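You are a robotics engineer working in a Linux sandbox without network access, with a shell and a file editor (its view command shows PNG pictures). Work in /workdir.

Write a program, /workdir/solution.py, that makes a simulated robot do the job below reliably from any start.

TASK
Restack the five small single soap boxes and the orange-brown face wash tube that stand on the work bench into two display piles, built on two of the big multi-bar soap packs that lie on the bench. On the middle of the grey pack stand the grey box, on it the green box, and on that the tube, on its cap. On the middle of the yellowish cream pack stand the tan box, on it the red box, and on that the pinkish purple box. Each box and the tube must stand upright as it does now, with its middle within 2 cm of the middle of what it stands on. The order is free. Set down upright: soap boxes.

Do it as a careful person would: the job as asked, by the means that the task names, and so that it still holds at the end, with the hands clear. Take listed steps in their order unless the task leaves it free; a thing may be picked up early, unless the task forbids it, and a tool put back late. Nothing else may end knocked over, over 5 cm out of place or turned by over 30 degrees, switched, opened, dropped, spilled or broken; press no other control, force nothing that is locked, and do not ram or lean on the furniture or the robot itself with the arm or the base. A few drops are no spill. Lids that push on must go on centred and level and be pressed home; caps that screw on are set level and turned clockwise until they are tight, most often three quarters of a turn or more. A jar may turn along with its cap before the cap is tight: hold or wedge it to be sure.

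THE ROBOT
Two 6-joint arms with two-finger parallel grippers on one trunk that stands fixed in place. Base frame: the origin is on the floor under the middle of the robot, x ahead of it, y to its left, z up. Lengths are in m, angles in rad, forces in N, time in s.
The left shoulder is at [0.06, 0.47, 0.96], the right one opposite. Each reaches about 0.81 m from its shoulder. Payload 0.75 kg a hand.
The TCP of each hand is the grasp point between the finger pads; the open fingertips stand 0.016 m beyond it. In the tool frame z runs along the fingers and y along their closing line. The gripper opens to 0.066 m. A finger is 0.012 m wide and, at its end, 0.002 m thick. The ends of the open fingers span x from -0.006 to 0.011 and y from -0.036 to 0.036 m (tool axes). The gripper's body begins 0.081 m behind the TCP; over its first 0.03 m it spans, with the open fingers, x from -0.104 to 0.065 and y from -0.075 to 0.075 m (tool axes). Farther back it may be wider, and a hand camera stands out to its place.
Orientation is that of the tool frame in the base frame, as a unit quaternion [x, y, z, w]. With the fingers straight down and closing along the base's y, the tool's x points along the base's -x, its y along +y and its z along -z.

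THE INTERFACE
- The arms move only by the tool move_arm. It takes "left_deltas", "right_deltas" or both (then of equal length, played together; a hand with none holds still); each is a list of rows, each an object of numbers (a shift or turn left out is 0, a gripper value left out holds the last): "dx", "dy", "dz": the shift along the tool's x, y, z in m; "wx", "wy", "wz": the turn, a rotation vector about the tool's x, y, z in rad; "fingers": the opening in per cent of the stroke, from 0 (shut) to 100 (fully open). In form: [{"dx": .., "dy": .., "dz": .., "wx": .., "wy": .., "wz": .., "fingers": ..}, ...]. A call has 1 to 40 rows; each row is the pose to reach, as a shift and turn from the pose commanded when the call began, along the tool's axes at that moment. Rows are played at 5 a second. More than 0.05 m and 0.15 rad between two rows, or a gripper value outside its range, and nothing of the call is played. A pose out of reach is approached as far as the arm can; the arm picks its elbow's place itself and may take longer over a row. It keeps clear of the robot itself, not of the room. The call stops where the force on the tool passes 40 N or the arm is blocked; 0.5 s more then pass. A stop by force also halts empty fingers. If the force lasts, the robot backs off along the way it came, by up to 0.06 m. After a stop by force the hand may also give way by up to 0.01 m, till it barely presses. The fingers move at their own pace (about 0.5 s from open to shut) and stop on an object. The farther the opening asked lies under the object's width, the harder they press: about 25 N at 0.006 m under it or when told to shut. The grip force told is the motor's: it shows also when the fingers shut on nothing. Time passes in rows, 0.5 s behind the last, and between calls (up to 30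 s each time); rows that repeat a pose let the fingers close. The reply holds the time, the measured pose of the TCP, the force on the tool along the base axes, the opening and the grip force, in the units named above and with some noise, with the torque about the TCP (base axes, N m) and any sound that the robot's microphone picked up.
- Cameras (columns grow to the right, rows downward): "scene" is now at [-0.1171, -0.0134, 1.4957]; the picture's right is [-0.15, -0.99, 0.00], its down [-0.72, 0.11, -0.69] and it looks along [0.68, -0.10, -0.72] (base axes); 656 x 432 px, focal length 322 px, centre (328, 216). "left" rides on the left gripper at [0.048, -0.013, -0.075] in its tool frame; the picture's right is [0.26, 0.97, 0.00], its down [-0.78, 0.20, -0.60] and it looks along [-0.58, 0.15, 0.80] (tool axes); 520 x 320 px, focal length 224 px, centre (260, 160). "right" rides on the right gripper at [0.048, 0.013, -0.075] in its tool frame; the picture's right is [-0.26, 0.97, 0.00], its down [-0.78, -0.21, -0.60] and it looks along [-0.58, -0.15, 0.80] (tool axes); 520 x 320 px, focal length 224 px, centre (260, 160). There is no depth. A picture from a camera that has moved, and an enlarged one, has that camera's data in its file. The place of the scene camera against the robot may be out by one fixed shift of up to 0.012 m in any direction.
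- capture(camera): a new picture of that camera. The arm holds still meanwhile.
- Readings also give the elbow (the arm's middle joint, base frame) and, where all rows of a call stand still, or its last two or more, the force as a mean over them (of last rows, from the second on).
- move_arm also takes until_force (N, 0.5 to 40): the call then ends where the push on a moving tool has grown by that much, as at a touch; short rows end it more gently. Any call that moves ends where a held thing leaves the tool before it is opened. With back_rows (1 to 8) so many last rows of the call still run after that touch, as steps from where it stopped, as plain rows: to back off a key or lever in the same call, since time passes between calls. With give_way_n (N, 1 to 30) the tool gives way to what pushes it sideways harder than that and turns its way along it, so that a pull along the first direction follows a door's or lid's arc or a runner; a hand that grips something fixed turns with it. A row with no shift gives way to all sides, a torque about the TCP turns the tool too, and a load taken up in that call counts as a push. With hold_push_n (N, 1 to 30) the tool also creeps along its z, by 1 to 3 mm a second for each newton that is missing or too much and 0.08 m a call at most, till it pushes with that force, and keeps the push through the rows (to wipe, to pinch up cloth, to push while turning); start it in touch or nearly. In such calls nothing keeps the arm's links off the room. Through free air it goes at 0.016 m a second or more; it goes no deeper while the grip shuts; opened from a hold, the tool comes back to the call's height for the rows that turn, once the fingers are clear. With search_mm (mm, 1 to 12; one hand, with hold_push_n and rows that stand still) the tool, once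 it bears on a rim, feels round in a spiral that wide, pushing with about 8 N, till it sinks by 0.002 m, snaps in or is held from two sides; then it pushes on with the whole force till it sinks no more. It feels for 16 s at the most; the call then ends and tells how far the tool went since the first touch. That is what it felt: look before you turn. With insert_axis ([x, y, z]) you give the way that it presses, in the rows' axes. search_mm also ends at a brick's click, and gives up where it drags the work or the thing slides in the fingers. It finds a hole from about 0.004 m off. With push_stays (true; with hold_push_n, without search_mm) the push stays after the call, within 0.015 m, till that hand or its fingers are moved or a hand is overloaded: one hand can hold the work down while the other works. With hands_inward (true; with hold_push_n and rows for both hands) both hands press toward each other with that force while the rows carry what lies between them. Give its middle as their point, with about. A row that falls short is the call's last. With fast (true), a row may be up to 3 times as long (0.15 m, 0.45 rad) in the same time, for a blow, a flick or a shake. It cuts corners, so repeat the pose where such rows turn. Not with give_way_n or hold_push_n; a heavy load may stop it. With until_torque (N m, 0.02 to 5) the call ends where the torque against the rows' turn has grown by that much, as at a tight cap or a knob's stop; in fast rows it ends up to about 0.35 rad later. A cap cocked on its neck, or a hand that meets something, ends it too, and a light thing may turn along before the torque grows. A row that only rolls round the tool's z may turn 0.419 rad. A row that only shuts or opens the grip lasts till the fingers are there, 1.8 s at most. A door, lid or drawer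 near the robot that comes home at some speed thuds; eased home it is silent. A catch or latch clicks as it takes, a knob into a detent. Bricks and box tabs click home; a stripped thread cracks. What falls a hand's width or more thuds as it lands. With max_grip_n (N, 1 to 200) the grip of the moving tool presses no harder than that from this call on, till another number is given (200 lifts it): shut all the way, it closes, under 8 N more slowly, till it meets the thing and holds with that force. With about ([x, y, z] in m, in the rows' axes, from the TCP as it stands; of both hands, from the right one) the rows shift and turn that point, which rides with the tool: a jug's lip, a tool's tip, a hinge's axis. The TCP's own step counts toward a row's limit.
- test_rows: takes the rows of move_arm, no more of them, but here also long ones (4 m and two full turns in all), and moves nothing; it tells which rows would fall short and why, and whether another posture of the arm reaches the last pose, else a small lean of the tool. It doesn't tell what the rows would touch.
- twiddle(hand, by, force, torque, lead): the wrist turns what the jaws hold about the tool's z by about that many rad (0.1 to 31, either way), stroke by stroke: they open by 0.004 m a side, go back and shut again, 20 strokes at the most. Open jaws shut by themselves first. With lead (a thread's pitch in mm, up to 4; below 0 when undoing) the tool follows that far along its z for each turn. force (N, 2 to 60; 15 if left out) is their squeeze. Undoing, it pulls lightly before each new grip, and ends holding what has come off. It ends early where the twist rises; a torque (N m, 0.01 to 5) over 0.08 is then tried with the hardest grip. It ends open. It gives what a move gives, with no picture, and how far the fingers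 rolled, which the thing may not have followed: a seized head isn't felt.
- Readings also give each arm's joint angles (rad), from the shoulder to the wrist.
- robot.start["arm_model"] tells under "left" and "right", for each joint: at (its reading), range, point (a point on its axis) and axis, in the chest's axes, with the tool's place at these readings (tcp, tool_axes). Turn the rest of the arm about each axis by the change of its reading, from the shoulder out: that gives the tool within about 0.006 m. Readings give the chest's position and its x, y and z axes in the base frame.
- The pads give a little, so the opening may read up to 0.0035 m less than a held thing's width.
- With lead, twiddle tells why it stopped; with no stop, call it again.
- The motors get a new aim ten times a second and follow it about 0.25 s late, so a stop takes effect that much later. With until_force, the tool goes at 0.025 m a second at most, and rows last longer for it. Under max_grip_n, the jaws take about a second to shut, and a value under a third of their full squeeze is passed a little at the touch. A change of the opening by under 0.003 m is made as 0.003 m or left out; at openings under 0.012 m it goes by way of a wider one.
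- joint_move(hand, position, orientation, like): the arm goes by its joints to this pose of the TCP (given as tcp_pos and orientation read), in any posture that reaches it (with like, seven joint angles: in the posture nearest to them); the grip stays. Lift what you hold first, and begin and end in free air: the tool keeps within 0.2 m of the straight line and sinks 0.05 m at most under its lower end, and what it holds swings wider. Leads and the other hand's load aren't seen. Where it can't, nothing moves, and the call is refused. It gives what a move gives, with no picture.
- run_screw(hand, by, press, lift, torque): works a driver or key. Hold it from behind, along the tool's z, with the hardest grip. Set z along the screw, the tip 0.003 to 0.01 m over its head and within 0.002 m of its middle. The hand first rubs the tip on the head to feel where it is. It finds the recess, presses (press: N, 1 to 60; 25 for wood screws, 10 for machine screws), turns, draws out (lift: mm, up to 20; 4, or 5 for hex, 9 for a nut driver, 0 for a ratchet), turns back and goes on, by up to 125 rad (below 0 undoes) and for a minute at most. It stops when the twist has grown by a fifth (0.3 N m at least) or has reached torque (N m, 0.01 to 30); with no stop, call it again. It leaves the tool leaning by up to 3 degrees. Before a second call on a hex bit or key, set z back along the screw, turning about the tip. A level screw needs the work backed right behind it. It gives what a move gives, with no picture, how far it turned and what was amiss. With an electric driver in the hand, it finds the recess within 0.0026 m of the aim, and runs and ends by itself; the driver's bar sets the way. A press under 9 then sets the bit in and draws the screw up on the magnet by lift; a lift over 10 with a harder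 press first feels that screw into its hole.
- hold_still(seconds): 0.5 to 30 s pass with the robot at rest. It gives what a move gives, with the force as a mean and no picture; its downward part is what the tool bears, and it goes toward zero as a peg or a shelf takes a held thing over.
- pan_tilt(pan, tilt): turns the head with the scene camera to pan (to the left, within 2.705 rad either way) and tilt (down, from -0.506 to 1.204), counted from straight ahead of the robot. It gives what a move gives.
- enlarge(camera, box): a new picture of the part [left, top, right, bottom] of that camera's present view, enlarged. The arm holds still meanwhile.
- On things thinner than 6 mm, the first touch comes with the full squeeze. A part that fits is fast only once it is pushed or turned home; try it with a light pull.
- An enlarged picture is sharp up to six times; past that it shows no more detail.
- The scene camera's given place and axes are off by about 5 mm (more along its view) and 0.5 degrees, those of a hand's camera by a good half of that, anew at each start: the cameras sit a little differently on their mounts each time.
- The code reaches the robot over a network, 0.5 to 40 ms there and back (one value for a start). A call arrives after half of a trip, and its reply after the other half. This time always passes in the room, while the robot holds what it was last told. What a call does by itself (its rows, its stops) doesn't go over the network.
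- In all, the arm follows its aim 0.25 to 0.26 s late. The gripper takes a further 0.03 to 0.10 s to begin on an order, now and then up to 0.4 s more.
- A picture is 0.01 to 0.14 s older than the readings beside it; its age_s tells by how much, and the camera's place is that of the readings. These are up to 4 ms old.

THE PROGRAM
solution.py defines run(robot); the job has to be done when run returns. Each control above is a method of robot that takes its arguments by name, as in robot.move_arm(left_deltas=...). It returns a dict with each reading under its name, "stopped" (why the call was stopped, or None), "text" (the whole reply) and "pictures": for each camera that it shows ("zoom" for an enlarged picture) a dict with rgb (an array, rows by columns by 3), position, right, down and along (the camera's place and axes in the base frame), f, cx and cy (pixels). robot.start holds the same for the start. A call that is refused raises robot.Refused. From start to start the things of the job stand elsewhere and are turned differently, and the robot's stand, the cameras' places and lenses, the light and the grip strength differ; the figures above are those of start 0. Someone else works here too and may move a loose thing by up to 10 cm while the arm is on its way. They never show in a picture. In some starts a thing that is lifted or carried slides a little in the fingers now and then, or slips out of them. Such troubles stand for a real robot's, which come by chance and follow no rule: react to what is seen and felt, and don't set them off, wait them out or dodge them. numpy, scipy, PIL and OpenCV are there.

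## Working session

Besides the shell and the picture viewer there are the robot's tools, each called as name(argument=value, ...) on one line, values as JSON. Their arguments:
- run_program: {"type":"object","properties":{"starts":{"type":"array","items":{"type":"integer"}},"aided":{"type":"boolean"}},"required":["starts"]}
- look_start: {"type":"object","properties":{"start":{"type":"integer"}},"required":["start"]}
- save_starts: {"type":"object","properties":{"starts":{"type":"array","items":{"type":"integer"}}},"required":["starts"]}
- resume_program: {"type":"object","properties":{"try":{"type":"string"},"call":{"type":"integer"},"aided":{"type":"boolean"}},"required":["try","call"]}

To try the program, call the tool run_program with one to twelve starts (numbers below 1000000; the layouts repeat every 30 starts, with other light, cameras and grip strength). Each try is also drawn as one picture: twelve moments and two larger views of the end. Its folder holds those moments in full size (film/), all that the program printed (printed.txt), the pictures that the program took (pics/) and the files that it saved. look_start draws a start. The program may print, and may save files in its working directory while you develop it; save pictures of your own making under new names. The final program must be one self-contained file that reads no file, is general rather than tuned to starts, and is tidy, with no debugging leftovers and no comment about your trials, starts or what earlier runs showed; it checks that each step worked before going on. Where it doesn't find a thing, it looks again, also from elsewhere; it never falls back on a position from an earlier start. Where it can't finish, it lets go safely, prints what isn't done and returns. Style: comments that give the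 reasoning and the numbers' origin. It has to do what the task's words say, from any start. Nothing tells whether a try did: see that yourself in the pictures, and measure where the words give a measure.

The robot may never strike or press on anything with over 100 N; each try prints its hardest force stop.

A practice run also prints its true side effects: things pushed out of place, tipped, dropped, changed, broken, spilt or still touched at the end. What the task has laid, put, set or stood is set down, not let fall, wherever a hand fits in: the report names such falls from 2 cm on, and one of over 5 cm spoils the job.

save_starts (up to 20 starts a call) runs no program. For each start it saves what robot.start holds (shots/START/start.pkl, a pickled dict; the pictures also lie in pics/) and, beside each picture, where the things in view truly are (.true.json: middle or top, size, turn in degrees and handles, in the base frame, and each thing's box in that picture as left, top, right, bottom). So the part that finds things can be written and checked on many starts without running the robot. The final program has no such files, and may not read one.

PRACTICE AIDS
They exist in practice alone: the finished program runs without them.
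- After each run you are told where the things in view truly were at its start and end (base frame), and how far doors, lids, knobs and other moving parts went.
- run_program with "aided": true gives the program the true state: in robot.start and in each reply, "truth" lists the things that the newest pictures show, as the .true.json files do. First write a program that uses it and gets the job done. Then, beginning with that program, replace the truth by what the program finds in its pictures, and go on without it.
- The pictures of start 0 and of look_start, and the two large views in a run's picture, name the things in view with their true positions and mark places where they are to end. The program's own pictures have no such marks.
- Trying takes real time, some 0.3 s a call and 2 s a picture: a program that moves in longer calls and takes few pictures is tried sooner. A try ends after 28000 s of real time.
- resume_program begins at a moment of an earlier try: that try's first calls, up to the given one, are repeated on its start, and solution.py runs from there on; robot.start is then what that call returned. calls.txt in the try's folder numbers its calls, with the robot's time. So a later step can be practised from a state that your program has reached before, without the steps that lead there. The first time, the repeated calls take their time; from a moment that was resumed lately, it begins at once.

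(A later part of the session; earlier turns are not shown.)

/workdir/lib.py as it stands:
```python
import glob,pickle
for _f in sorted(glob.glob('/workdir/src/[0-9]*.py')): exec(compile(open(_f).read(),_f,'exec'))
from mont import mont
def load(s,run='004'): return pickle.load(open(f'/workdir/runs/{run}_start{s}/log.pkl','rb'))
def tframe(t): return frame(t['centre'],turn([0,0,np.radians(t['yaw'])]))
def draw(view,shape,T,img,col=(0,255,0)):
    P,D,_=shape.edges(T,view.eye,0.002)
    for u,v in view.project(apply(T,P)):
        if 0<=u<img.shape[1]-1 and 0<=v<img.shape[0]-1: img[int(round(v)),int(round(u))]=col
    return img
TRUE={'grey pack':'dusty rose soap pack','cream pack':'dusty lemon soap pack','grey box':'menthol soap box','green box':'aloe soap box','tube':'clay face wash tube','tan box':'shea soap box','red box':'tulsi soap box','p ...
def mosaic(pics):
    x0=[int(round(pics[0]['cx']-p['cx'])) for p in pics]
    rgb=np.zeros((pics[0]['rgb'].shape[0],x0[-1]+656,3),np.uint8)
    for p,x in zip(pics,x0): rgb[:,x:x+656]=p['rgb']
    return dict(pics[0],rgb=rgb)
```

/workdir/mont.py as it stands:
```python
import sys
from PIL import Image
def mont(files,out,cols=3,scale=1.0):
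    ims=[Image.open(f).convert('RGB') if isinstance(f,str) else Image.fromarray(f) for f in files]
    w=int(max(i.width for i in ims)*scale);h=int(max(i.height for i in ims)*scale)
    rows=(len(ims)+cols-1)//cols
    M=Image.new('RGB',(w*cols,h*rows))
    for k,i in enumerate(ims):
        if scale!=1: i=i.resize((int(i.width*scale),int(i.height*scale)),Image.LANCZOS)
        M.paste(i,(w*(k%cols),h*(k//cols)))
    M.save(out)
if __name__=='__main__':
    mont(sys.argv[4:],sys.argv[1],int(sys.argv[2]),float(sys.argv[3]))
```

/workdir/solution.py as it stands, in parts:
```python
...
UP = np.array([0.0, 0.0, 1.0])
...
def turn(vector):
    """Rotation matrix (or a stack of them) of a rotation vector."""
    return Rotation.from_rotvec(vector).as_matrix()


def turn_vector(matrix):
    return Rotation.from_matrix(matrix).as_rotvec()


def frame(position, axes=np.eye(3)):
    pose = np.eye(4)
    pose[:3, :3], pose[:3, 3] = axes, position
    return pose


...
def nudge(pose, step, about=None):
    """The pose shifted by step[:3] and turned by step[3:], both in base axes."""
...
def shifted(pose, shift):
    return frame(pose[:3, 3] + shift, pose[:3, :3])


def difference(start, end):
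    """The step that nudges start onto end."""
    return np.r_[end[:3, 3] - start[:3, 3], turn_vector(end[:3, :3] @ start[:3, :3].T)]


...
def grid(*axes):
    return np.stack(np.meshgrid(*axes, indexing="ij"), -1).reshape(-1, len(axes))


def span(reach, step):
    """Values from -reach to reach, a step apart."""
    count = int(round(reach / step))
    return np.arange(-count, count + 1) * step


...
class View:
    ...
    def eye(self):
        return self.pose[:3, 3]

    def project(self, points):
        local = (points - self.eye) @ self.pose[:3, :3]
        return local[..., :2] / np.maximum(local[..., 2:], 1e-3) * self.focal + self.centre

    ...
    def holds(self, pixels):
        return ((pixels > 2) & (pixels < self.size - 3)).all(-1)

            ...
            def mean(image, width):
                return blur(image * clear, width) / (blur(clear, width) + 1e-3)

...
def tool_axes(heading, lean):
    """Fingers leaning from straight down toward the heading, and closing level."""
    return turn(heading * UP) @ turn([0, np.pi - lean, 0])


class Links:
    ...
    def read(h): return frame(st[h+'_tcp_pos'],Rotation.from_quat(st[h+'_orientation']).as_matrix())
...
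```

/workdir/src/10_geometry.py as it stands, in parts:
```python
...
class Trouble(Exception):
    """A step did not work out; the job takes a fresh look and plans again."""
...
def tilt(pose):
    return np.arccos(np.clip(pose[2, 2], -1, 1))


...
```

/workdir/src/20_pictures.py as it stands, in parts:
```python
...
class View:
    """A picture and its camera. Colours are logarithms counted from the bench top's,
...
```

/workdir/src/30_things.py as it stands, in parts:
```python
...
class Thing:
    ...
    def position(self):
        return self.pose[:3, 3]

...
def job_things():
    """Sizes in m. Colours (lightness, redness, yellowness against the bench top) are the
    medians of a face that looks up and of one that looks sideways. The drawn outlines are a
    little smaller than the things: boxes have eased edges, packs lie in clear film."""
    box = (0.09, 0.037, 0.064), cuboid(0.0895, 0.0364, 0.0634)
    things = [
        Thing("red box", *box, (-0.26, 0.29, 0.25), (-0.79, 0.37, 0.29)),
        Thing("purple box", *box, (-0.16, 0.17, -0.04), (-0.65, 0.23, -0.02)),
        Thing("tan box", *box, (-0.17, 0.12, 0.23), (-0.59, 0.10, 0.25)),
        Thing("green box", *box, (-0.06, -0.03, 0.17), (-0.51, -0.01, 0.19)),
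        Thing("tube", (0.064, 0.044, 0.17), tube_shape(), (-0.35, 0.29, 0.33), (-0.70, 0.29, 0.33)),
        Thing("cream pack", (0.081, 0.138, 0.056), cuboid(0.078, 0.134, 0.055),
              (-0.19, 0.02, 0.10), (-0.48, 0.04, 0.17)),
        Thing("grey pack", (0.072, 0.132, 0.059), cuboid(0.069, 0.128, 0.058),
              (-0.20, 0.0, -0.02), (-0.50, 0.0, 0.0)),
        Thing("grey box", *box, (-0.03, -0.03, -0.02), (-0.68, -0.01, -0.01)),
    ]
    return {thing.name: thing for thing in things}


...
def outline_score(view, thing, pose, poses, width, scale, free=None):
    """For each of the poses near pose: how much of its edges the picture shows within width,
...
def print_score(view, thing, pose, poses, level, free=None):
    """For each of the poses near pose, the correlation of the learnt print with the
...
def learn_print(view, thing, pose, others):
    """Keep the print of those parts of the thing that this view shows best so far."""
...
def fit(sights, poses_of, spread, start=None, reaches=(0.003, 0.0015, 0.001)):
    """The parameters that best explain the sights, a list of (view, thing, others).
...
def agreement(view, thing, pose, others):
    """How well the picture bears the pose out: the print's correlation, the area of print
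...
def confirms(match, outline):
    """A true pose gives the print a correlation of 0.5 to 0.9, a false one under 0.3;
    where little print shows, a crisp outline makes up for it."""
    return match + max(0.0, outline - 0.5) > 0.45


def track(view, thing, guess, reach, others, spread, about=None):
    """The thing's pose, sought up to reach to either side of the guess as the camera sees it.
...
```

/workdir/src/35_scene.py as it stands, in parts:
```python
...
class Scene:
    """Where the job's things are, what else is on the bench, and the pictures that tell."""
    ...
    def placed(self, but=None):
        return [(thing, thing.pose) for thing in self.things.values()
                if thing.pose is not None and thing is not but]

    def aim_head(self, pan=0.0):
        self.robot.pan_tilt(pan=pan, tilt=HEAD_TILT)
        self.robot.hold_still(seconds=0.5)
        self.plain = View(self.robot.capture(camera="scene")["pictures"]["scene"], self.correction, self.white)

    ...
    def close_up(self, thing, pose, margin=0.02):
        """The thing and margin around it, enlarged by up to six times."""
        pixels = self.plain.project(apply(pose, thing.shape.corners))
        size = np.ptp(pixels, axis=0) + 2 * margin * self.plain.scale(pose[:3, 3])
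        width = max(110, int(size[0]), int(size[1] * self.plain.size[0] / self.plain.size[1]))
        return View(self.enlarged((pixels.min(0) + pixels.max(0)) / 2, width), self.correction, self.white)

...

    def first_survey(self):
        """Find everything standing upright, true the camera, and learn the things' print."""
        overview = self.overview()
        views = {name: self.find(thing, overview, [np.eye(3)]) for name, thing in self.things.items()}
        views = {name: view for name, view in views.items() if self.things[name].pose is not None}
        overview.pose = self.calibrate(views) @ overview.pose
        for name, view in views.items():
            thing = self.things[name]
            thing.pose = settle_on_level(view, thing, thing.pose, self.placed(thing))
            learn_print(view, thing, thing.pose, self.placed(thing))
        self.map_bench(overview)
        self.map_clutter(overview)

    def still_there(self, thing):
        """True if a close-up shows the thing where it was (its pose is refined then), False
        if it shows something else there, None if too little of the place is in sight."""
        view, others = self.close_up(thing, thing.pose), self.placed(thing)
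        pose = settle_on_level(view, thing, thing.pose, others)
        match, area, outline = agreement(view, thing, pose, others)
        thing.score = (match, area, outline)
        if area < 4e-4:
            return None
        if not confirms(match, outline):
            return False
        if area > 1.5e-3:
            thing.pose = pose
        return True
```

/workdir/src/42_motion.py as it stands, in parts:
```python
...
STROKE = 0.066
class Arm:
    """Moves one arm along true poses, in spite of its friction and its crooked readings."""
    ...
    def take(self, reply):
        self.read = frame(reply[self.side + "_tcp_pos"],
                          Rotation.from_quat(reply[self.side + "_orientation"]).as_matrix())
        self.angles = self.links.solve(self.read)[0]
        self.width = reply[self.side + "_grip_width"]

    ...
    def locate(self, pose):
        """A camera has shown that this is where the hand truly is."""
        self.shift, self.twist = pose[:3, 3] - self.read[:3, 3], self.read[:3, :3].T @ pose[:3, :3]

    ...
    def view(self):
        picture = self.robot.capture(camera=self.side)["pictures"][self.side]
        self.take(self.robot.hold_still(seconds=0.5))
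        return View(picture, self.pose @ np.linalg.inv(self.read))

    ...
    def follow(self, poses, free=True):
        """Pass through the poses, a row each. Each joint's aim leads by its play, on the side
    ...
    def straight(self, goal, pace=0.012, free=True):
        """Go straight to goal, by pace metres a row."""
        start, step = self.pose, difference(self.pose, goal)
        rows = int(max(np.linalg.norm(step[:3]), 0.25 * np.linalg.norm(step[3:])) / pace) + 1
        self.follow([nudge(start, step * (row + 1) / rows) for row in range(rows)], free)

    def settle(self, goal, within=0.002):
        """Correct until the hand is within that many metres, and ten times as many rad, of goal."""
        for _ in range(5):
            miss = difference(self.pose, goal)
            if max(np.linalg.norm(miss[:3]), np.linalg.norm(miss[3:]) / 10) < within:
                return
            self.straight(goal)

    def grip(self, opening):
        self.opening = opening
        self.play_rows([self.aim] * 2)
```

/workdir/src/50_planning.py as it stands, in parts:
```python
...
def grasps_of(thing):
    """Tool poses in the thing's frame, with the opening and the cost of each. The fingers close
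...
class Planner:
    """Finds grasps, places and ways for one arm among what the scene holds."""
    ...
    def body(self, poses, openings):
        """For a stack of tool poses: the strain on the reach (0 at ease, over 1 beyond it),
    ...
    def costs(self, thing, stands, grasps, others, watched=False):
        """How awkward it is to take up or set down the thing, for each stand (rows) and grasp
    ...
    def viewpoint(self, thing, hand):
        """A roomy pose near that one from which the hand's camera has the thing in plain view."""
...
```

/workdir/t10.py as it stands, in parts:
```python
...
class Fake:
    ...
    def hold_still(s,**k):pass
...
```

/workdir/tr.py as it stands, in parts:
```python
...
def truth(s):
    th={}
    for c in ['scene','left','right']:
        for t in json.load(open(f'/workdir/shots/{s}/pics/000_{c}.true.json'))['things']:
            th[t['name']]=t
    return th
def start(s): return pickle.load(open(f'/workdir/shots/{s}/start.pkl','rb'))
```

```bash
cd /workdir; python - <<'E'
s=open('src/42_motion.py').read()
s=s.replace('''        self.take(self.robot.hold_still(seconds=0.5))
''','')
open('src/42_motion.py','w').write(s)
E
cat > src/60_handling.py <<'E'


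# ---------------------------------------------------------------- taking up and setting down

def doubt(shift, angle):
    return np.r_[[shift] * 3, [angle] * 3]


class Hand:
    """One arm at work: it looks, grasps, carries and sets down, and checks each of these."""

    def __init__(self, robot, side, scene):
        self.arm, self.scene = Arm(robot, side), scene
        self.planner = Planner(self.arm, scene)
        self.load = self.held = None        # the thing in the fingers, and its pose in the tool frame
        # Over its own shoulder the hand is out of the head's view of the bench.
        self.home = frame(self.arm.links.shoulder + [0.2, 0, 0.2], tool_axes(0, 0))

    def travel(self, goal):
        pace = 0.04 if self.load is None else 0.025
        route = self.planner.route(self.arm.pose, goal, self.load, self.held, pace)
        if route is None:
            raise Trouble(f"the {self.arm.side} hand finds no free way")
        self.arm.follow(route)

    def park(self):
        if np.linalg.norm(self.arm.pose[:3, 3] - self.home[:3, 3]) > 0.04:
            self.travel(self.home)

    def sight(self, thing, reach, spread, wide=False):
        """Find the thing with the hand's camera, and from that where the hand truly is.
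        If wide, the other things in the picture help to fix the hand's turn."""
        view, hand, others = self.arm.view(), self.arm.pose, self.scene.placed(thing)
        seen = track(view, thing, thing.pose, reach, others, spread, hand[:3, 3])
        step = difference(thing.pose, seen, hand[:3, 3])
        if wide:
            things = [thing] + [other for other, where in others if view.holds(view.project(where[:3, 3]))
                                and np.linalg.norm(where[:3, 3] - view.eye) < 0.5]

            def poses_of(step):
                return [nudge(other.pose, step, hand[:3, 3]) for other in things]

            for reaches in ((0.006, 0.003), (0.0015, 0.001)):
                pairs = list(zip(things, poses_of(step)))
                sights = [(view, other, [pair for pair in pairs if pair[0] is not other]) for other in things]
                step = fit(sights, poses_of, spread, step, reaches)
        change = np.linalg.inv(nudge(np.eye(4), step, hand[:3, 3]))
        view.pose = change @ view.pose
        match, _, outline = agreement(view, thing, thing.pose, others)
        if not confirms(match, outline):
            raise Trouble(f"the hand's camera does not show the {thing.name} in its place")
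        self.arm.locate(change @ hand)
        learn_print(view, thing, thing.pose, others)

    def look_at(self, thing, grasp):
        self.travel(self.planner.viewpoint(thing, thing.pose @ grasp))
        self.scene.check_near(thing.position)
        self.sight(thing, 0.04, doubt(0.02, 0.07), wide=True)

    def check_load(self):
        """See how the load sits in the fingers: it can slide along them and turn between them."""
        arm, thing = self.arm, self.load
        if arm.width < 0.012:
            self.load = thing.pose = None
            raise Trouble(f"the {thing.name} has slipped out")
        view, hand = arm.view(), arm.pose
        pose = track_in_hand(view, thing, hand, self.held)
        match, _, outline = agreement(view, thing, pose, [])
        if confirms(match, outline):
            self.held = np.linalg.inv(hand) @ pose
            learn_print(view, thing, pose, [])
        thing.pose = hand @ self.held

    def pick(self, thing, grasp, opening):
        arm, goal = self.arm, thing.pose @ grasp
        arm.opening = opening
        self.travel(goal @ frame((0, 0, -BACK - 0.01)))
        self.scene.check_near(thing.position)
        self.sight(thing, 0.02, doubt(0.008, 0.02))
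        for back in (0.045, 0.0):
            stop = goal @ frame((0, 0, -back))
            arm.straight(stop)
            arm.settle(stop, 0.003)
            self.sight(thing, 0.008, doubt(0.003, 0.01))
        arm.settle(goal)
        arm.grip(0.0)
        self.load, self.held = thing, np.linalg.inv(arm.pose) @ thing.pose
        self.check_load()
        arm.straight(shifted(arm.pose, (HOVER + 0.006) * UP), 0.007)     # the load sags by some 6 mm
        self.check_load()

    def watch_load(self, reach):
        """Find the load with the head's camera, which also shows what it is to stand on."""
        thing, guess = self.load, self.arm.pose @ self.held
        view, others = self.scene.close_up(thing, guess, reach + 0.01), self.scene.placed(thing)
        pose = track(view, thing, guess, reach, others, doubt(0.005, 0.03))
        match, _, outline = agreement(view, thing, pose, others)
        if not confirms(match, outline):
            raise Trouble(f"the {thing.name} is not seen in the hand")
        self.arm.locate(pose @ np.linalg.inv(self.held))
        thing.pose = pose

    def put(self, stand):
        arm, thing = self.arm, self.load
        self.travel(shifted(stand, HOVER * UP) @ np.linalg.inv(self.held))
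        self.check_load()
        self.scene.check_near(stand[:3, 3], thing)
        self.watch_load(0.02)
        for height in (0.018, 0.008):
            goal = shifted(stand, height * UP) @ np.linalg.inv(self.held)
            arm.straight(goal, 0.006)
            arm.settle(goal)
            self.check_load()
            self.watch_load(0.006)
        goal = stand @ np.linalg.inv(self.held)
        arm.settle(shifted(goal, 0.006 * UP))
        for depth in np.arange(0, 0.02, 0.003):
            arm.straight(shifted(goal, -depth * UP), 0.004, free=False)
            if arm.pose[2, 3] - goal[2, 3] + depth > 0.005:
                break
        self.watch_load(0.005)
        arm.grip(min(STROKE, arm.width + 0.03))
        self.load = None
        thing.pose = stand
        arm.straight(arm.pose @ frame((0, 0, -BACK)))
E
cat >> src/30_things.py <<'E'


def track_in_hand(view, thing, hand, held):
    """The pose of a thing that was at held in the hand, and may have slid and turned since."""
    scale = view.scale(hand[:3, 3])
    pose = hand @ held
    match, _, _ = agreement(view, thing, pose, [])
    for shift, step, turns in ((0.024, 0.002, span(0.6, 0.06)), (0.002, 0.001, span(0.04, 0.02)))[int(match > 0.6):]:
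        trials = []
        for angle in turns:
            turned = nudge(pose, np.r_[0, 0, 0, angle * hand[:3, 1]], hand[:3, 3])
            shifts = grid(span(shift, step), [0], span(shift, step)) @ hand[:3, :3].T
            near = nudge(turned, np.c_[shifts, 0 * shifts])
            scores = (print_score(view, thing, turned, near, 0)[0]
                      + outline_score(view, thing, turned, near, step, scale))
            trials.append((scores.max(), near[scores.argmax()]))
        pose = max(trials, key=lambda trial: trial[0])[1]
    return nudge(pose, fit([(view, thing, [])], lambda step: [nudge(pose, step)], np.r_[[0.003] * 3, [0.04] * 3]))
E
cat >> src/35_scene.py <<'E'

    def check_near(self, point, but=None):
        """Make sure that nothing that stood near the point has been moved meanwhile."""
        for thing, pose in self.placed(but):
            if np.linalg.norm((pose[:3, 3] - point)[:2]) < 0.16 and self.still_there(thing) is False:
                thing.pose = None
                raise Trouble(f"the {thing.name} is no longer where it was")
E
cat > src/70_job.py <<'E'


# ---------------------------------------------------------------- the job

ORDER = [("grey box", "grey pack"), ("tan box", "cream pack"), ("green box", "grey box"),
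         ("red box", "tan box"), ("purple box", "red box"), ("tube", "green box")]


def run(robot):
    scene = Scene(robot)
    hands = [Hand(robot, side, scene) for side in ("left", "right")]
    for hand in hands:
        hand.arm.straight(hand.home, 0.03)
    scene.aim_head()
    scene.first_survey()
    for name, under in ORDER:
        thing, support = scene.things[name], scene.things[under]
        grasps = grasps_of(thing)

        def plan(hands):
            stands = np.array([frame(support.position + UP * (support.size[2] + thing.size[2]) / 2, turn(UP * y)) for y in np.arange(48) * np.pi / 24])
            best = (np.inf,)
            for hand in hands:
                p = hand.planner
                total = p.costs(thing, thing.pose[None], grasps, scene.placed(thing))[0] + grasps[2] + p.costs(thing, stands, grasps, scene.placed(thing), True)
                i, j = np.unravel_index(total.argmin(), total.shape)
                if total[i, j] < best[0]:
                    best = total[i, j], hand, stands[i], j
            return best[1:]
        hand, stand, j = plan(hands)
        hand.look_at(thing, grasps[0][j])
        hand, stand, j = plan([hand])
        hand.pick(thing, grasps[0][j], grasps[1][j])
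        hand.put(stand)
        hand.park()
        scene.still_there(thing)
E
cat > debug.py <<'E'


# ======== practice-only instrumentation ========
import pickle as _pk, time as _tm, traceback as _tb
_run = run
_TRUE={'dusty rose soap pack':'grey pack','dusty lemon soap pack':'cream pack','menthol soap box':'grey box','aloe soap box':'green box','clay face wash tube':'tube','shea soap box':'tan box','tulsi soap box':'red box','honey soap box':'purple box'}
np.set_printoptions(suppress=True, linewidth=200, precision=1)
class _Rec:
    def __init__(s, robot):
        s.r, s.start, s.Refused, s.log, s.truth, s.t, s.n, s.npic = robot, robot.start, robot.Refused, [], {}, 0, 0, 0
    def __getattr__(s, k):
        def f(**kw):
            r = getattr(s.r, k)(**kw); s.n += 1; s.t = r.get('t', s.t)
            if r.get('pictures'): s.npic += 1
            for t in r.get('truth', []) or []:
                if t['name'] in _TRUE and r.get('pictures'):
                    n = _TRUE[t['name']]; old = s.truth.get(n); s.truth[n] = t
                    if old and n not in _G.get('busy', ()) and np.abs(np.subtract(old['centre'], t['centre'])).max() > 0.0025:
                        _p('!! truth: %s moved %s -> %s yaw %s->%s tilt %s' % (n, old['centre'], t['centre'], old['yaw'], t['yaw'], t['tilt']))
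            d = {a: v for a, v in r.items() if a not in ('text',)}
            if d.get('pictures'):
                d['pictures'] = {c: dict(p, rgb=cv2.imencode('.jpg', np.ascontiguousarray(p['rgb']), [1, 95])[1]) for c, p in d['pictures'].items()}
            s.log.append((k, kw, d))
            if r.get('stopped'): _p('!! stopped', r['stopped'])
            return r
        return f
_G = {}
def _p(*a): print('%3d %5.1f' % (_G['R'].n, _G['R'].t), *a, flush=True)
def _f(d): return '[%.1f %.1f %.1f|%.1f %.1f %.1f]' % (*(d[:3] * 1e3), *np.degrees(d[3:]))
def _tr(th):
    t = _G['R'].truth.get(th.name)
    if t is None or th.pose is None: return ''
    return 'err %s tilt %s/%.1f' % ((th.position - t['centre']) * 1e3 - _G.get('off', 0), t['tilt'], np.degrees(tilt(th.pose)))
def _wrap(cls, name, before, after):
    o = getattr(cls, name) if isinstance(cls, type) else cls[name]
    def f(*a, **k):
        b = before(*a, **k) if before else None
        try: r = o(*a, **k)
        except Trouble as e:
            _p('TROUBLE in', name, e, _G.get('ag')); raise
        if after: after(b, r, *a, **k)
        return r
    if isinstance(cls, type): setattr(cls, name, f)
    else: cls[name] = f
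_wrap(globals(), 'agreement', None, lambda b, r, *a: _G.update(ag='m%.2f a%.0f o%.2f' % (r[0], r[1] * 1e4, r[2])))
def _surveyed(b, r, s):
    T = _G['R'].truth; E = [(t.position - T[n]['centre']) * 1e3 for n, t in s.things.items() if n in T and t.pose is not None]
    if E: _G['off'] = np.mean(E, 0) * [1, 1, 0]
    _p('survey', {n: None if t.pose is None else np.round(t.position[:2], 3).tolist() for n, t in s.things.items()}, _G.get('off'))
_wrap(Scene, 'first_survey', None, _surveyed)
_wrap(Scene, 'still_there', None, lambda b, r, s, th: (r is not True or 'v' in _FLAGS) and _p('  still', th.name, r, _G['ag'], _tr(th)))
_wrap(Hand, 'sight', lambda s, *a, **k: s.arm.pose, lambda b, r, s, th, *a, **k: _p('  sight', th.name, _f(difference(b, s.arm.pose)), _G['ag'], 'twist', np.degrees(turn_vector(s.arm.twist)), 'shift', s.arm.shift * 1e3))
_wrap(Hand, 'check_load', lambda s: s.held, lambda b, r, s, *a, **k: _p('  load', _f(difference(b, s.held, np.zeros(3))), _G['ag'], 'w%.1f' % (s.arm.width * 1e3), _tr(s.load)))
_wrap(Hand, 'watch_load', lambda s, *a: s.arm.pose @ s.held, lambda b, r, s, *a: _p('  watch', _f(difference(b, s.load.pose)), _G['ag'], _tr(s.load), s.load.position * 1e3))
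_wrap(Hand, 'pick', lambda s, th, g, o: (_G.update(busy=[th.name]), _p('PICK', s.arm.side, th.name, 'lean %.0f' % np.degrees(np.arccos(-(th.pose @ g)[2, 2])), 'head %.0f' % np.degrees(np.arctan2(-(th.pose @ g)[0, 1], (th.pose @ g)[1, 1])), g[:3, 3] * 1e3, o)), None)
_wrap(Hand, 'put', lambda s, st, *a: _p('PUT', st[:3, 3] * 1e3), None)
_wrap(Arm, 'follow', None, lambda b, r, s, poses, free=True: 'm' in _FLAGS and _p('    move', len(poses), 'miss', _f(difference(poses[-1], s.pose)), 'sag', s.sag * 1e3, 'play', s.play * 1e3, '' if free else 'CONTACT'))
def run(robot):
    R = _G['R'] = _Rec(robot); t0 = _tm.time()
    try: _run(R)
    except Exception: _p(_tb.format_exc())
    _p('real %.0f s, cpu %.0f s, pictures %d' % (_tm.time() - t0, _tm.process_time(), R.npic))
    _pk.dump((R.log, {k: v for k, v in robot.start.items() if k != 'pictures'}), open('log.pkl', 'wb'))
E
cat > build.sh <<'E'
#!/bin/bash
# build.sh final | build.sh FLAGS
cd /workdir
python - "$1" <<'P'
import sys,glob
parts=[open(f).read().strip('\n') for f in sorted(glob.glob('src/[0-9]*.py'))]
s='\n\n\n'.join(parts)+'\n'
if sys.argv[1]!='final': s+=open('debug.py').read()+'_FLAGS = %r\n'%sys.argv[1]
compile(s,'solution.py','exec');open('solution.py','w').write(s);print(len(s.splitlines()),'lines')
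P
E
chmod +x build.sh; ./build.sh mv
```

```text
1332 lines
```

run_program(starts=[1], aided=true)

```text
start 1: the program ran to its end; ended at 68 s after 56 calls; force stops 0; side effects: none; picture: runs/006_start1/film.png
truly, at the start (base frame, m): menthol soap box middle [0.385, 0.236, 0.882], turned 90.0 degrees; dusty rose soap pack middle [0.476, 0.096, 0.879], turned 117.0 degrees; shea soap box middle [0.388, -0.039, 0.882], turned 90.0 degrees; dusty lemon soap pack middle [0.5, -0.134, 0.878], turned 3.0 degrees; aloe soap box middle [0.528, 0.317, 0.882], turned 90.0 degrees; tulsi soap box middle [0.4, -0.205, 0.882], turned 90.0 degrees; honey soap box middle [0.4, -0.32, 0.882], turned 90.0 degrees; clay face wash tube middle [0.528, 0.401, 0.935], turned -170.0 degrees; dusty aqua soap pack middle [0.67, 0.1, 0.878], turned 90.0 degrees
truly, at the end (base frame, m): menthol soap box middle [0.478, 0.094, 0.941], turned 164.0 degrees; dusty rose soap pack middle [0.476, 0.096, 0.879], turned 117.0 degrees; shea soap box middle [0.388, -0.039, 0.882], turned 90.0 degrees; dusty lemon soap pack middle [0.5, -0.134, 0.878], turned 3.0 degrees; aloe soap box middle [0.528, 0.317, 0.882], turned 90.0 degrees; tulsi soap box middle [0.4, -0.205, 0.882], turned 90.0 degrees; honey soap box middle [0.4, -0.32, 0.882], turned 90.0 degrees; clay face wash tube middle [0.528, 0.401, 0.935], turned -170.0 degrees; sticky herbal soap pack middle [0.68, -0.03, 0.878], turned 90.0 degrees; dusty aqua soap pack middle [0.67, 0.1, 0.878], turned 90.0 degrees; shelf care card middle [0.62, -0.22, 0.85], turned -90.0 degrees
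truly, parts that move: kitchen scale tare button slides from 0 (shut) to 2 (open) mm: -0 at the start, -0 to -0 on the way, -0 at the end
ay [ 2.3 14.8  7.6  2.   3.1  4.7] 
 40  46.4   load [0.0 -0.0 0.0|0.0 0.0 0.0] m0.20 a22 o0.48 w36.5 err [ 1.4 -0.4 -0.2] tilt 1/0.1
 41  46.4   watch [-0.0 0.0 0.0|-0.0 -0.0 -0.0] m0.62 a63 o0.40 err [ 1.4 -0.4 -1.2] tilt 1/0.1 [463.5  88.3 957.8]
 42  49.1     move 2 miss [-0.4 0.2 -0.2|0.0 0.0 -0.2] sag [ -2.6 -10.9  -1.5   9.3  -3.6  -7. ] play [ 2.3 14.8  6.9  2.   2.9  4.7] 
 43  49.1   load [0.0 -0.0 0.0|0.0 0.0 0.0] m0.24 a22 o0.56 w36.5 err [ 2.  -0.6 -0.7] tilt 0/0.0
 44  49.1   watch [-2.4 0.7 0.5|-0.2 -0.2 0.3] m0.71 a61 o0.42 err [-0.4  0.1  0.9] tilt 0/0.2 [460.7  89.8 948.9]
 45  51.6     move 1 miss [0.2 -0.0 -0.3|0.1 0.0 0.3] sag [ -1.9 -13.2   0.7   6.6  -5.5  -0.4] play [ 2.3 14.8  6.2  2.   2.2  4.7] 
 46  52.7     move 2 miss [0.2 -0.2 0.5|0.1 -0.2 -0.1] sag [ -1.9 -13.2   0.7   6.6  -5.5  -0.4] play [ 2.3 14.8  6.2  2.   2.2  4.7] CONTACT
 47  53.6     move 1 miss [1.2 -0.6 3.3|0.0 -0.3 -0.3] sag [ -1.9 -13.2   0.7   6.6  -5.5  -0.4] play [ 2.3 14.8  6.2  2.   2.2  4.7] CONTACT
 48  54.8     move 2 miss [1.7 -0.8 6.2|-0.2 -0.7 -0.1] sag [ -1.9 -13.2   0.7   6.6  -5.5  -0.4] play [ 2.3 14.8  6.2  2.   2.2  4.7] CONTACT
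 49  54.8   watch [-1.0 -0.4 1.9|0.5 0.6 -0.1] m0.74 a61 o0.39 err [-1.8  0.   1.6] tilt 0/0.3 [464.3  87.7 942.6]
 51  58.1     move 6 miss [0.8 -1.7 -4.0|0.3 0.3 -0.1] sag [ -1.  -23.    8.    6.6  -8.9  -1.2] play [ 2.  18.1  4.   2.   2.   4.7] 
 52  62.3     move 17 miss [-6.9 2.1 1.8|-0.5 -1.5 0.1] sag [-26.7  10.4 -11.2  20.2   0.1 -19.3] play [ 1.2 18.1  4.   2.   2.   1.6] 
 53  62.3   still grey box True m0.78 a114 o0.70 err [ 0.3  0.3 -0.5] tilt 0/0.0
 54  67.8     move 20 miss [-10.3 7.9 -5.7|-0.7 -0.9 0.9] sag [ 0.1 -8.1 11.5  3.  -6.5  4.3] play [ 1.2 12.4 10.   3.   5.   1.6] 
 55  67.8   still tan box True m0.47 a20 o0.32 err [ 0.6  0.2 -0.3] tilt 0/0.0
 56  67.8   still cream pack False m0.42 a156 o0.32 err [ 0.   0.5 -0.5] tilt 0/0.0
 56  67.8 Traceback (most recent call last):
  File "solution.py", line 1328, in run
    try: _run(R)
         ~~~~^^^
  File "solution.py", line 1263, in run
    hand.look_at(thing, grasps[0][j])
    ~~~~~~~~~~~~^^^^^^^^^^^^^^^^^^^^^
  File "solution.py", line 1164, in look_at
    self.scene.check_near(thing.position)
    ~~~~~~~~~~~~~~~~~~~~~^^^^^^^^^^^^^^^^
  File "solution.py", line 760, in check_near
    raise Trouble(f"the {thing.name} is no longer where it was")
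<run_path>.Trouble: the cream pack is no longer where it was

 56  67.8 real 92 s, cpu 23 s, pictures 34
```

```bash
cd /workdir; cut -c1-175 runs/006_start1/printed.txt | head -48; ls runs/006_start1/pics | head -80 | tr '\n' ' '
```

```text
  1   2.8     move 10 miss [-3.9 4.1 1.8|-0.7 -0.7 0.3] sag [-33.5   7.9  -5.6   0.    0.3 -22.8] play [ 3. 17. 10.  3.  5.  4.] 
  2   6.2     move 13 miss [-3.6 -2.9 3.9|0.8 -0.8 -0.2] sag [ 29.4   5.8   3.4 -15.6  -4.5  19.8] play [ 3. 17. 10.  3.  5.  4.] 
 18   8.2 survey {'red box': [0.389, -0.211], 'purple box': [0.389, -0.326], 'tan box': [0.377, -0.045], 'green box': [0.515, 0.311], 'tube': [0.515, 0.395], 'cream pack': [0.
 19  24.7     move 19 miss [-5.3 -11.7 -3.1|0.0 0.9 -0.7] sag [-0.  -0.3 -2.8  2.7  1.8 -0.3] play [ 1.2 14.3 10.   3.   4.5  4. ] 
 20  24.7   still grey box True m0.99 a90 o0.94 err [-0.4 -0.2 -0.3] tilt 0/0.0
 21  24.7   sight grey box [-10.6 -6.9 -6.8|3.4 -0.4 1.1] m0.86 a33 o0.74 twist [-0.8  3.4 -0.9] shift [-10.6  -6.9  -6.8]
 21  24.7 PICK left grey box lean 15 head -90 [0. 0. 8.] 0.066
 22  27.5     move 6 miss [0.6 1.6 -0.8|-0.2 0.4 -0.0] sag [-8.3 -4.4 -1.2  8.2 -2.8 -7.2] play [ 1.2 14.3 10.   4.8  3.   6.3] 
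 23  27.5   still grey box True m0.99 a89 o0.89 err [-0.4 -0.2 -0.3] tilt 0/0.0
 24  27.5   sight grey box [1.1 -1.5 -0.5|0.1 -0.2 0.3] m0.91 a47 o0.57 twist [-1.   3.5 -1.2] shift [-9.6 -8.4 -7.3]
 25  29.5     move 3 miss [-2.4 -1.8 0.6|0.1 0.1 -0.2] sag [-0.3 -1.2 -2.5  6.1 -4.4 -1.8] play [ 1.2 14.3  9.6  5.5  3.5  8. ] 
 26  30.4     move 1 miss [1.0 -1.5 -0.2|-0.1 -0.2 -0.2] sag [ 1.2 -5.   0.3  7.7 -1.7 -5.2] play [ 1.7 14.3  8.7  5.5  3.5  8. ] 
 27  30.4   sight grey box [-1.1 -0.1 0.4|-0.1 -0.1 -0.2] m0.87 a45 o0.54 twist [-1.1  3.4 -0.9] shift [-10.7  -8.5  -6.9]
 28  32.2     move 4 miss [-1.2 0.4 -0.1|-0.2 0.1 -0.1] sag [ -0.1  -2.2  -3.9  13.8  -0.9 -13.1] play [ 2.1 14.3  7.3  5.5  3.5  8. ] 
 29  32.2   sight grey box [0.0 0.0 0.0|-0.0 -0.0 0.0] m0.63 a48 o0.51 twist [-1.1  3.4 -0.9] shift [-10.7  -8.5  -6.9]
 31  33.5   load [0.0 -0.0 0.0|0.0 0.0 0.0] m0.19 a22 o0.34 w36.5 err [ 4.6 -0.2 -0.3] tilt 0/0.0
 32  36.4     move 5 miss [-0.3 2.3 -4.1|0.9 0.5 0.4] sag [-0.1 -8.  -4.8  3.3 -1.9 -1.7] play [ 2.1 16.2  7.6  2.   3.1  4.2] 
 33  36.4   load [0.0 -0.0 0.0|0.0 0.0 0.0] m0.21 a30 o0.25 w36.5 err [ 3.2 -0.8 -0.4] tilt 1/1.0
 33  36.4 PUT [463.5  88.9 940.5]
 34  43.2     move 24 miss [0.6 0.3 -0.9|0.1 0.4 -0.1] sag [ -3.2 -12.    2.7   9.3  -9.1  -8.6] play [ 2.1 14.8  7.6  2.   3.1  4.2] 
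 35  43.2   load [0.0 -0.0 0.0|0.0 0.0 0.0] m0.15 a19 o0.35 w36.5 err [-1.   4.6 -0.4] tilt 4/0.4
 36  43.2   still tan box True m0.99 a86 o0.98 err [ 0.5  0.2 -0.3] tilt 0/0.0
 37  43.2   still grey pack True m0.92 a85 o0.59 err [-0.7 -0.7  0. ] tilt 0/0.0
 38  43.2   watch [2.3 -4.8 -1.5|0.5 -4.2 0.6] m0.73 a41 o0.42 err [ 1.3 -0.2 -0.9] tilt 4/3.8 [466.4  84.5 963.1]
 39  46.4     move 3 miss [0.0 -0.6 -0.7|-0.1 -0.1 0.1] sag [ -2.6 -12.2   0.4   9.3  -4.3  -7. ] play [ 2.3 14.8  7.6  2.   3.1  4.7] 
 40  46.4   load [0.0 -0.0 0.0|0.0 0.0 0.0] m0.20 a22 o0.48 w36.5 err [ 1.4 -0.4 -0.2] tilt 1/0.1
 41  46.4   watch [-0.0 0.0 0.0|-0.0 -0.0 -0.0] m0.62 a63 o0.40 err [ 1.4 -0.4 -1.2] tilt 1/0.1 [463.5  88.3 957.8]
 42  49.1     move 2 miss [-0.4 0.2 -0.2|0.0 0.0 -0.2] sag [ -2.6 -10.9  -1.5   9.3  -3.6  -7. ] play [ 2.3 14.8  6.9  2.   2.9  4.7] 
 43  49.1   load [0.0 -0.0 0.0|0.0 0.0 0.0] m0.24 a22 o0.56 w36.5 err [ 2.  -0.6 -0.7] tilt 0/0.0
 44  49.1   watch [-2.4 0.7 0.5|-0.2 -0.2 0.3] m0.71 a61 o0.42 err [-0.4  0.1  0.9] tilt 0/0.2 [460.7  89.8 948.9]
 45  51.6     move 1 miss [0.2 -0.0 -0.3|0.1 0.0 0.3] sag [ -1.9 -13.2   0.7   6.6  -5.5  -0.4] play [ 2.3 14.8  6.2  2.   2.2  4.7] 
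 46  52.7     move 2 miss [0.2 -0.2 0.5|0.1 -0.2 -0.1] sag [ -1.9 -13.2   0.7   6.6  -5.5  -0.4] play [ 2.3 14.8  6.2  2.   2.2  4.7] CONTACT
 47  53.6     move 1 miss [1.2 -0.6 3.3|0.0 -0.3 -0.3] sag [ -1.9 -13.2   0.7   6.6  -5.5  -0.4] play [ 2.3 14.8  6.2  2.   2.2  4.7] CONTACT
 48  54.8     move 2 miss [1.7 -0.8 6.2|-0.2 -0.7 -0.1] sag [ -1.9 -13.2   0.7   6.6  -5.5  -0.4] play [ 2.3 14.8  6.2  2.   2.2  4.7] CONTACT
 49  54.8   watch [-1.0 -0.4 1.9|0.5 0.6 -0.1] m0.74 a61 o0.39 err [-1.8  0.   1.6] tilt 0/0.3 [464.3  87.7 942.6]
 51  58.1     move 6 miss [0.8 -1.7 -4.0|0.3 0.3 -0.1] sag [ -1.  -23.    8.    6.6  -8.9  -1.2] play [ 2.  18.1  4.   2.   2.   4.7] 
 52  62.3     move 17 miss [-6.9 2.1 1.8|-0.5 -1.5 0.1] sag [-26.7  10.4 -11.2  20.2   0.1 -19.3] play [ 1.2 18.1  4.   2.   2.   1.6] 
 53  62.3   still grey box True m0.78 a114 o0.70 err [ 0.3  0.3 -0.5] tilt 0/0.0
 54  67.8     move 20 miss [-10.3 7.9 -5.7|-0.7 -0.9 0.9] sag [ 0.1 -8.1 11.5  3.  -6.5  4.3] play [ 1.2 12.4 10.   3.   5.   1.6] 
 55  67.8   still tan box True m0.47 a20 o0.32 err [ 0.6  0.2 -0.3] tilt 0/0.0
 56  67.8   still cream pack False m0.42 a156 o0.32 err [ 0.   0.5 -0.5] tilt 0/0.0
 56  67.8 Traceback (most recent call last):
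  File "solution.py", line 1328, in run
    try: _run(R)
         ~~~~^^^
  File "solution.py", line 1263, in run
    hand.look_at(thing, grasps[0][j])
    ~~~~~~~~~~~~^^^^^^^^^^^^^^^^^^^^^
000_left.json 000_left.png 000_right.json 000_right.png 000_scene.json 000_scene.png 006_scene.json 006_scene.png 007_zoom.json 007_zoom.png 008_zoom.json 008_zoom.png 009_zoom.json 009_zoom.png 010_zoom.json 010_zoom.png 011_zoom.json 011_zoom.png 012_zoom.json 012_zoom.png 013_zoom.json 013_zoom.png 014_zoom.json 014_zoom.png 016_zoom.json 016_zoom.png 017_zoom.json 017_zoom.png 018_zoom.json 018_zoom.png 019_zoom.json 019_zoom.png 020_zoom.json 020_zoom.png 023_zoom.json 023_zoom.png 024_left.json 024_left.png 026_zoom.json 026_zoom.png 027_left.json 027_left.png 031_left.json 031_left.png 033_left.json 033_left.png 035_left.json 035_left.png 038_left.json 038_left.png 041_left.json 041_left.png 042_zoom.json 042_zoom.png 043_zoom.json 043_zoom.png 044_zoom.json 044_zoom.png 046_left.json 046_left.png 047_zoom.json 047_zoom.png 050_left.json 050_left.png 051_zoom.json 051_zoom.png 057_zoom.json 057_zoom.png 062_zoom.json 062_zoom.png 065_zoom.json 065_zoom.png 066_zoom.json 066_zoom.png 
```

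View /workdir/runs/006_start1/film.png

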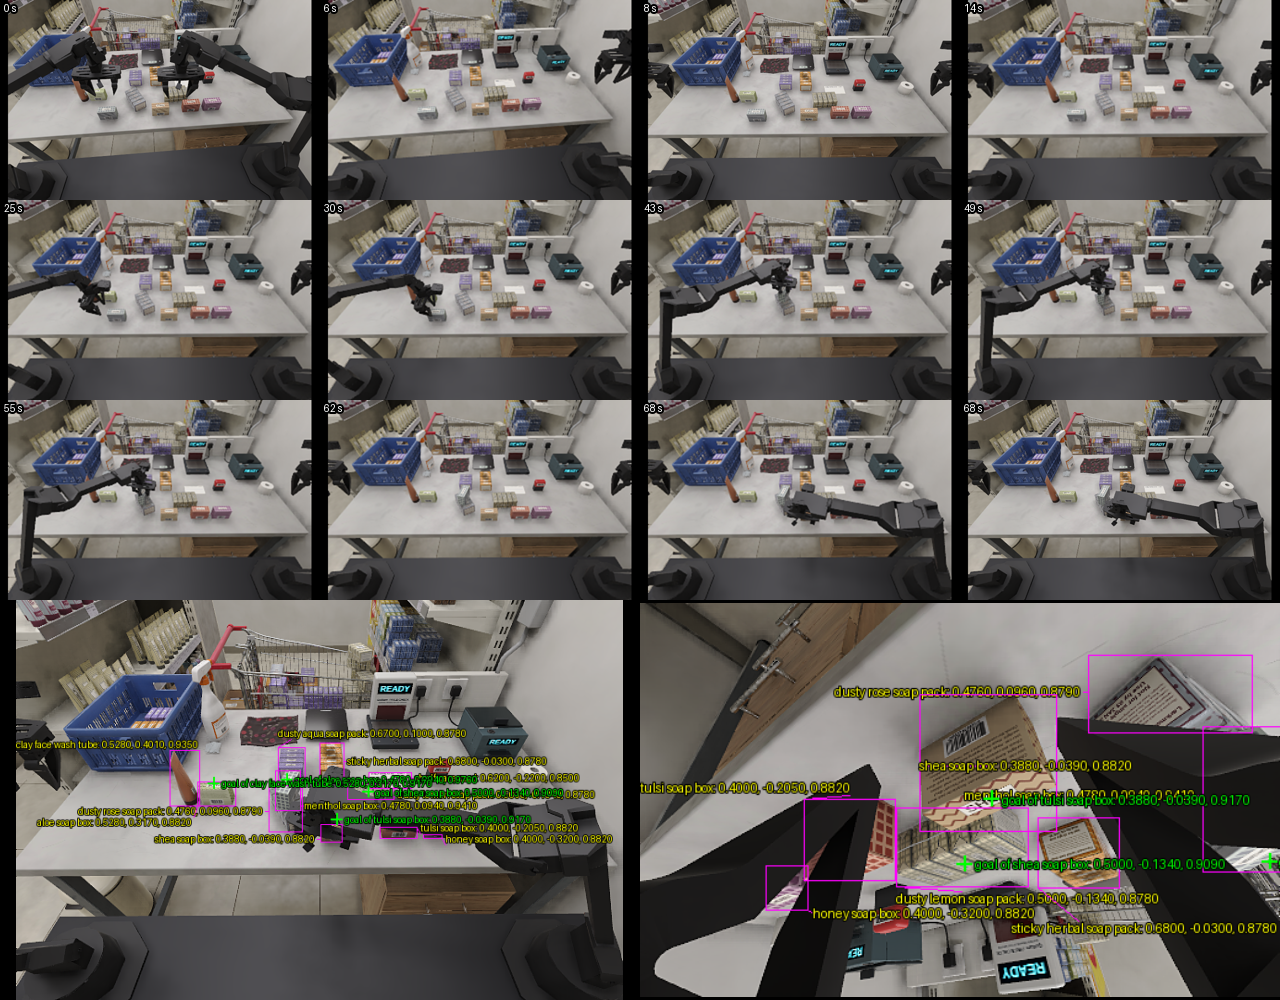

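```bash
cd /workdir; P=runs/006_start1/pics; python mont.py pics/a.png 3 0.85 $P/024_left.png $P/027_left.png $P/031_left.png $P/033_left.png $P/035_left.png $P/041_left.png $P/044_zoom.png $P/065_zoom.png $P/066_zoom.png
cat >> lib.py <<'E'
def logof(run):
    L,st=pickle.load(open(f'/workdir/runs/{run}/log.pkl','rb'))
    for k,kw,d in L:
        for c,p in (d.get('pictures') or {}).items(): p['rgb']=cv2.imdecode(p['rgb'],1)
    return L,st
E
python - <<'E'
from lib import *
np.set_printoptions(suppress=True,linewidth=200,precision=4)
L,st=logof('006_start1')
print(st['left_tcp_pos'],st['left_orientation'],st['left_joint angles'])
for r in L[0][1]['left_deltas']: print(np.array(list(r.values())))
print(L[0][2]['left_tcp_pos'],L[0][2]['left_orientation'],L[0][2]['left_joint angles'])
print(L[1][2]['left_tcp_pos'],L[1][2]['left_orientation'],L[1][2]['left_joint angles'])
E
```

```text
[0.3037, 0.1831, 1.1104] [0.001, 1.0, 0.004, -0.003] [0.866, 0.082, 0.0, 1.3, 0.002, 1.77, 0.864]
[  0.0069   0.0327  -0.0108   0.0164  -0.0147   0.0008 100.    ]
[  0.0131   0.0627  -0.0149   0.0097  -0.0087   0.0007 100.    ]
[  0.018    0.0911  -0.019    0.0102  -0.0096   0.0006 100.    ]
[  0.0229   0.1195  -0.0231   0.0107  -0.0106   0.0004 100.    ]
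[  0.0277   0.1477  -0.0273   0.0109  -0.0116   0.0003 100.    ]
[  0.0326   0.1759  -0.0316   0.0109  -0.0128   0.0001 100.    ]
[  0.0374   0.204   -0.0359   0.0106  -0.0141  -0.0002 100.    ]
[  0.0422   0.232   -0.0402   0.0099  -0.0153  -0.0004 100.    ]
[  0.047    0.2599  -0.0447   0.0088  -0.0163  -0.0008 100.    ]
[  0.0499   0.2878  -0.0549   0.0073  -0.037   -0.0014 100.    ]
[  0.0499   0.2878  -0.0549   0.0073  -0.037   -0.0014 100.    ]
[0.2562, 0.4739, 1.1618] [-0.003, 1.0, -0.006, 0.006] [-0.033, -0.48, 0.0, 1.682, 0.014, 1.929, -0.024]
[0.2559, 0.4739, 1.1629] [-0.003, 1.0, -0.007, 0.007] [-0.035, -0.482, 0.0, 1.679, 0.014, 1.93, -0.026]
```

View /workdir/pics/a.png

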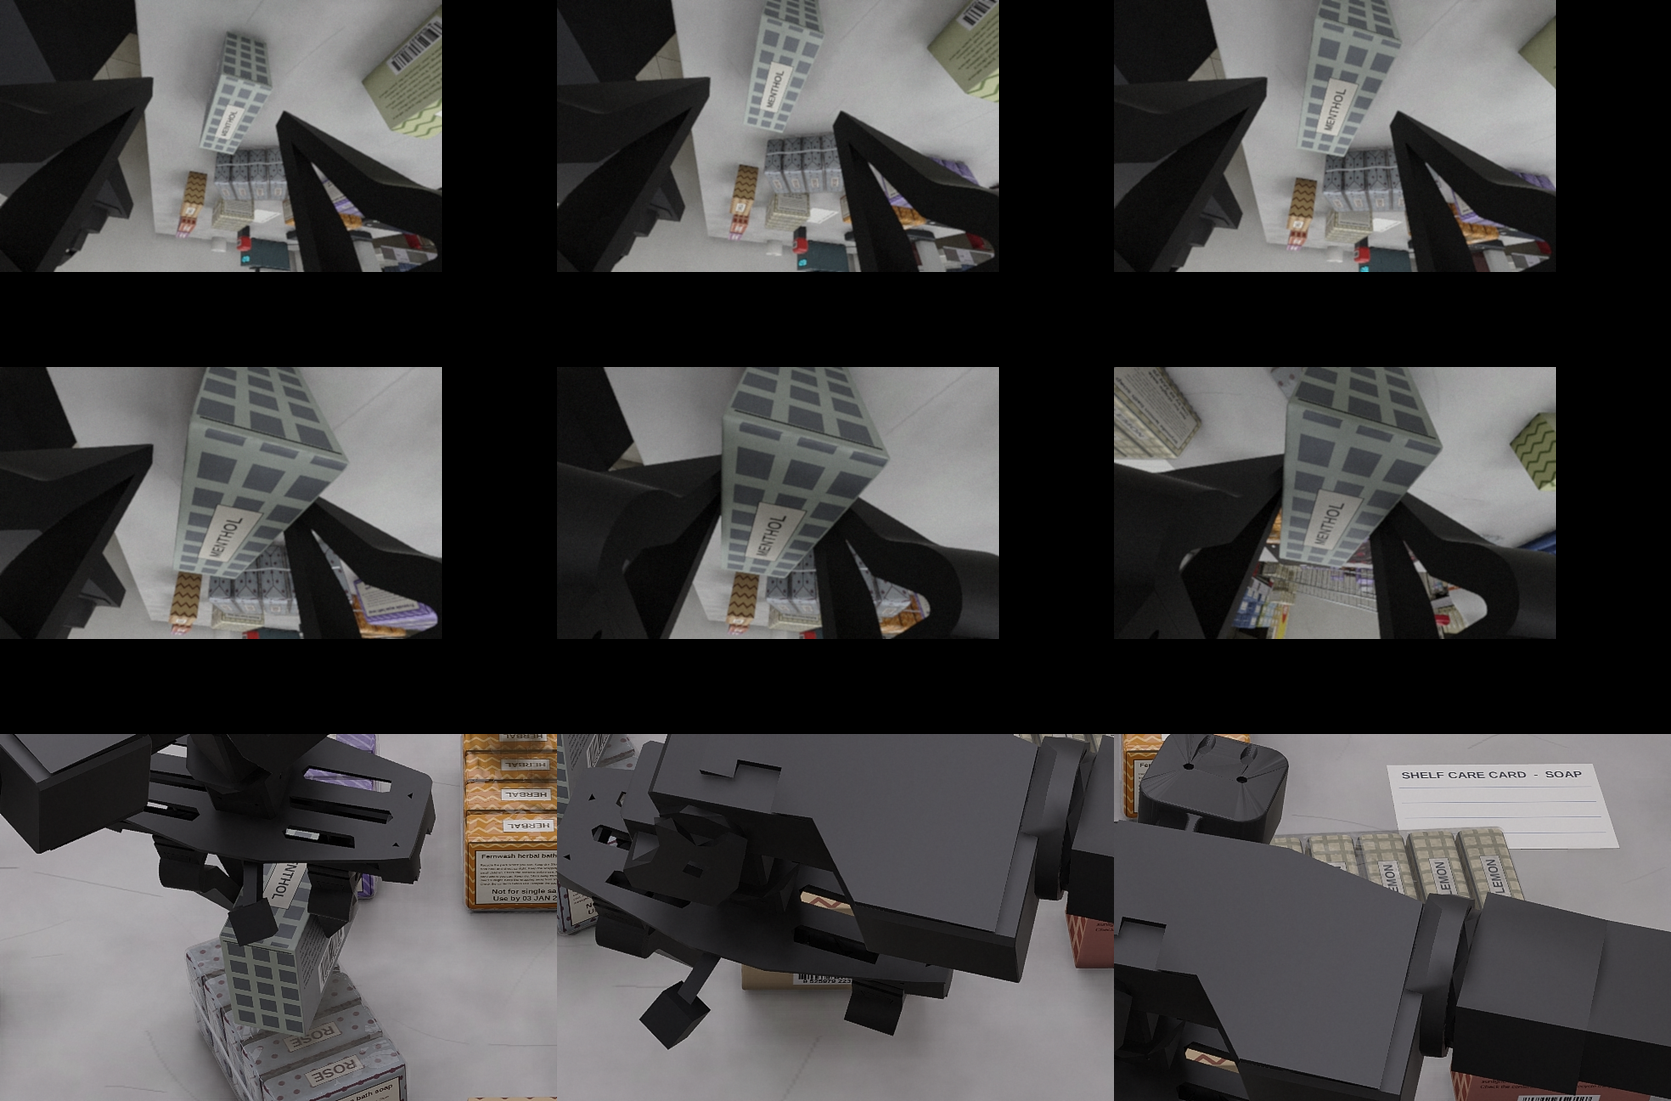

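```bash
cd /workdir; cat > t13.py <<'E'
from lib import *
L,st=logof('006_start1')
class R:pass
r=R();r.start=st;A={h:Arm(r,h) for h in('left','right')};ims=[]
cal={'left':([-10.7,-8.5,-6.9],[-1.1,3.4,-.9]),'right':([-12,-7,0],[0,0,0])}
for h,a in A.items(): a.shift=np.array(cal[h][0])*1e-3;a.twist=turn(np.radians(cal[h][1]))
for i,(k,kw,d) in enumerate(L):
    if 'left_tcp_pos' in d:
        for a in A.values(): a.take(d)
    if i+1 in(20,38,55,56,29,31):
        c,p=list(d['pictures'].items())[0];img=(255*(p['rgb']/255.)**.6).astype(np.uint8)
        a=A['right' if i>50 else 'left'];v=View(p,np.eye(4) if c=='zoom' else a.pose@np.linalg.inv(a.read),0)
        _,pts,rad=Planner(a,None).body(a.pose[None],a.width)
        for q,rr in zip(pts[0],rad):
            z=(q-v.eye)@v.pose[:3,2]
            if z>0.012 : cv2.circle(img,tuple(int(x) for x in v.project(q)),int(rr*v.focal/z),(0,255,0),1)
        ims.append(img)
mont(ims,'pics/a.png',3,.85)
E
python t13.py
```

```text
(no output)
```

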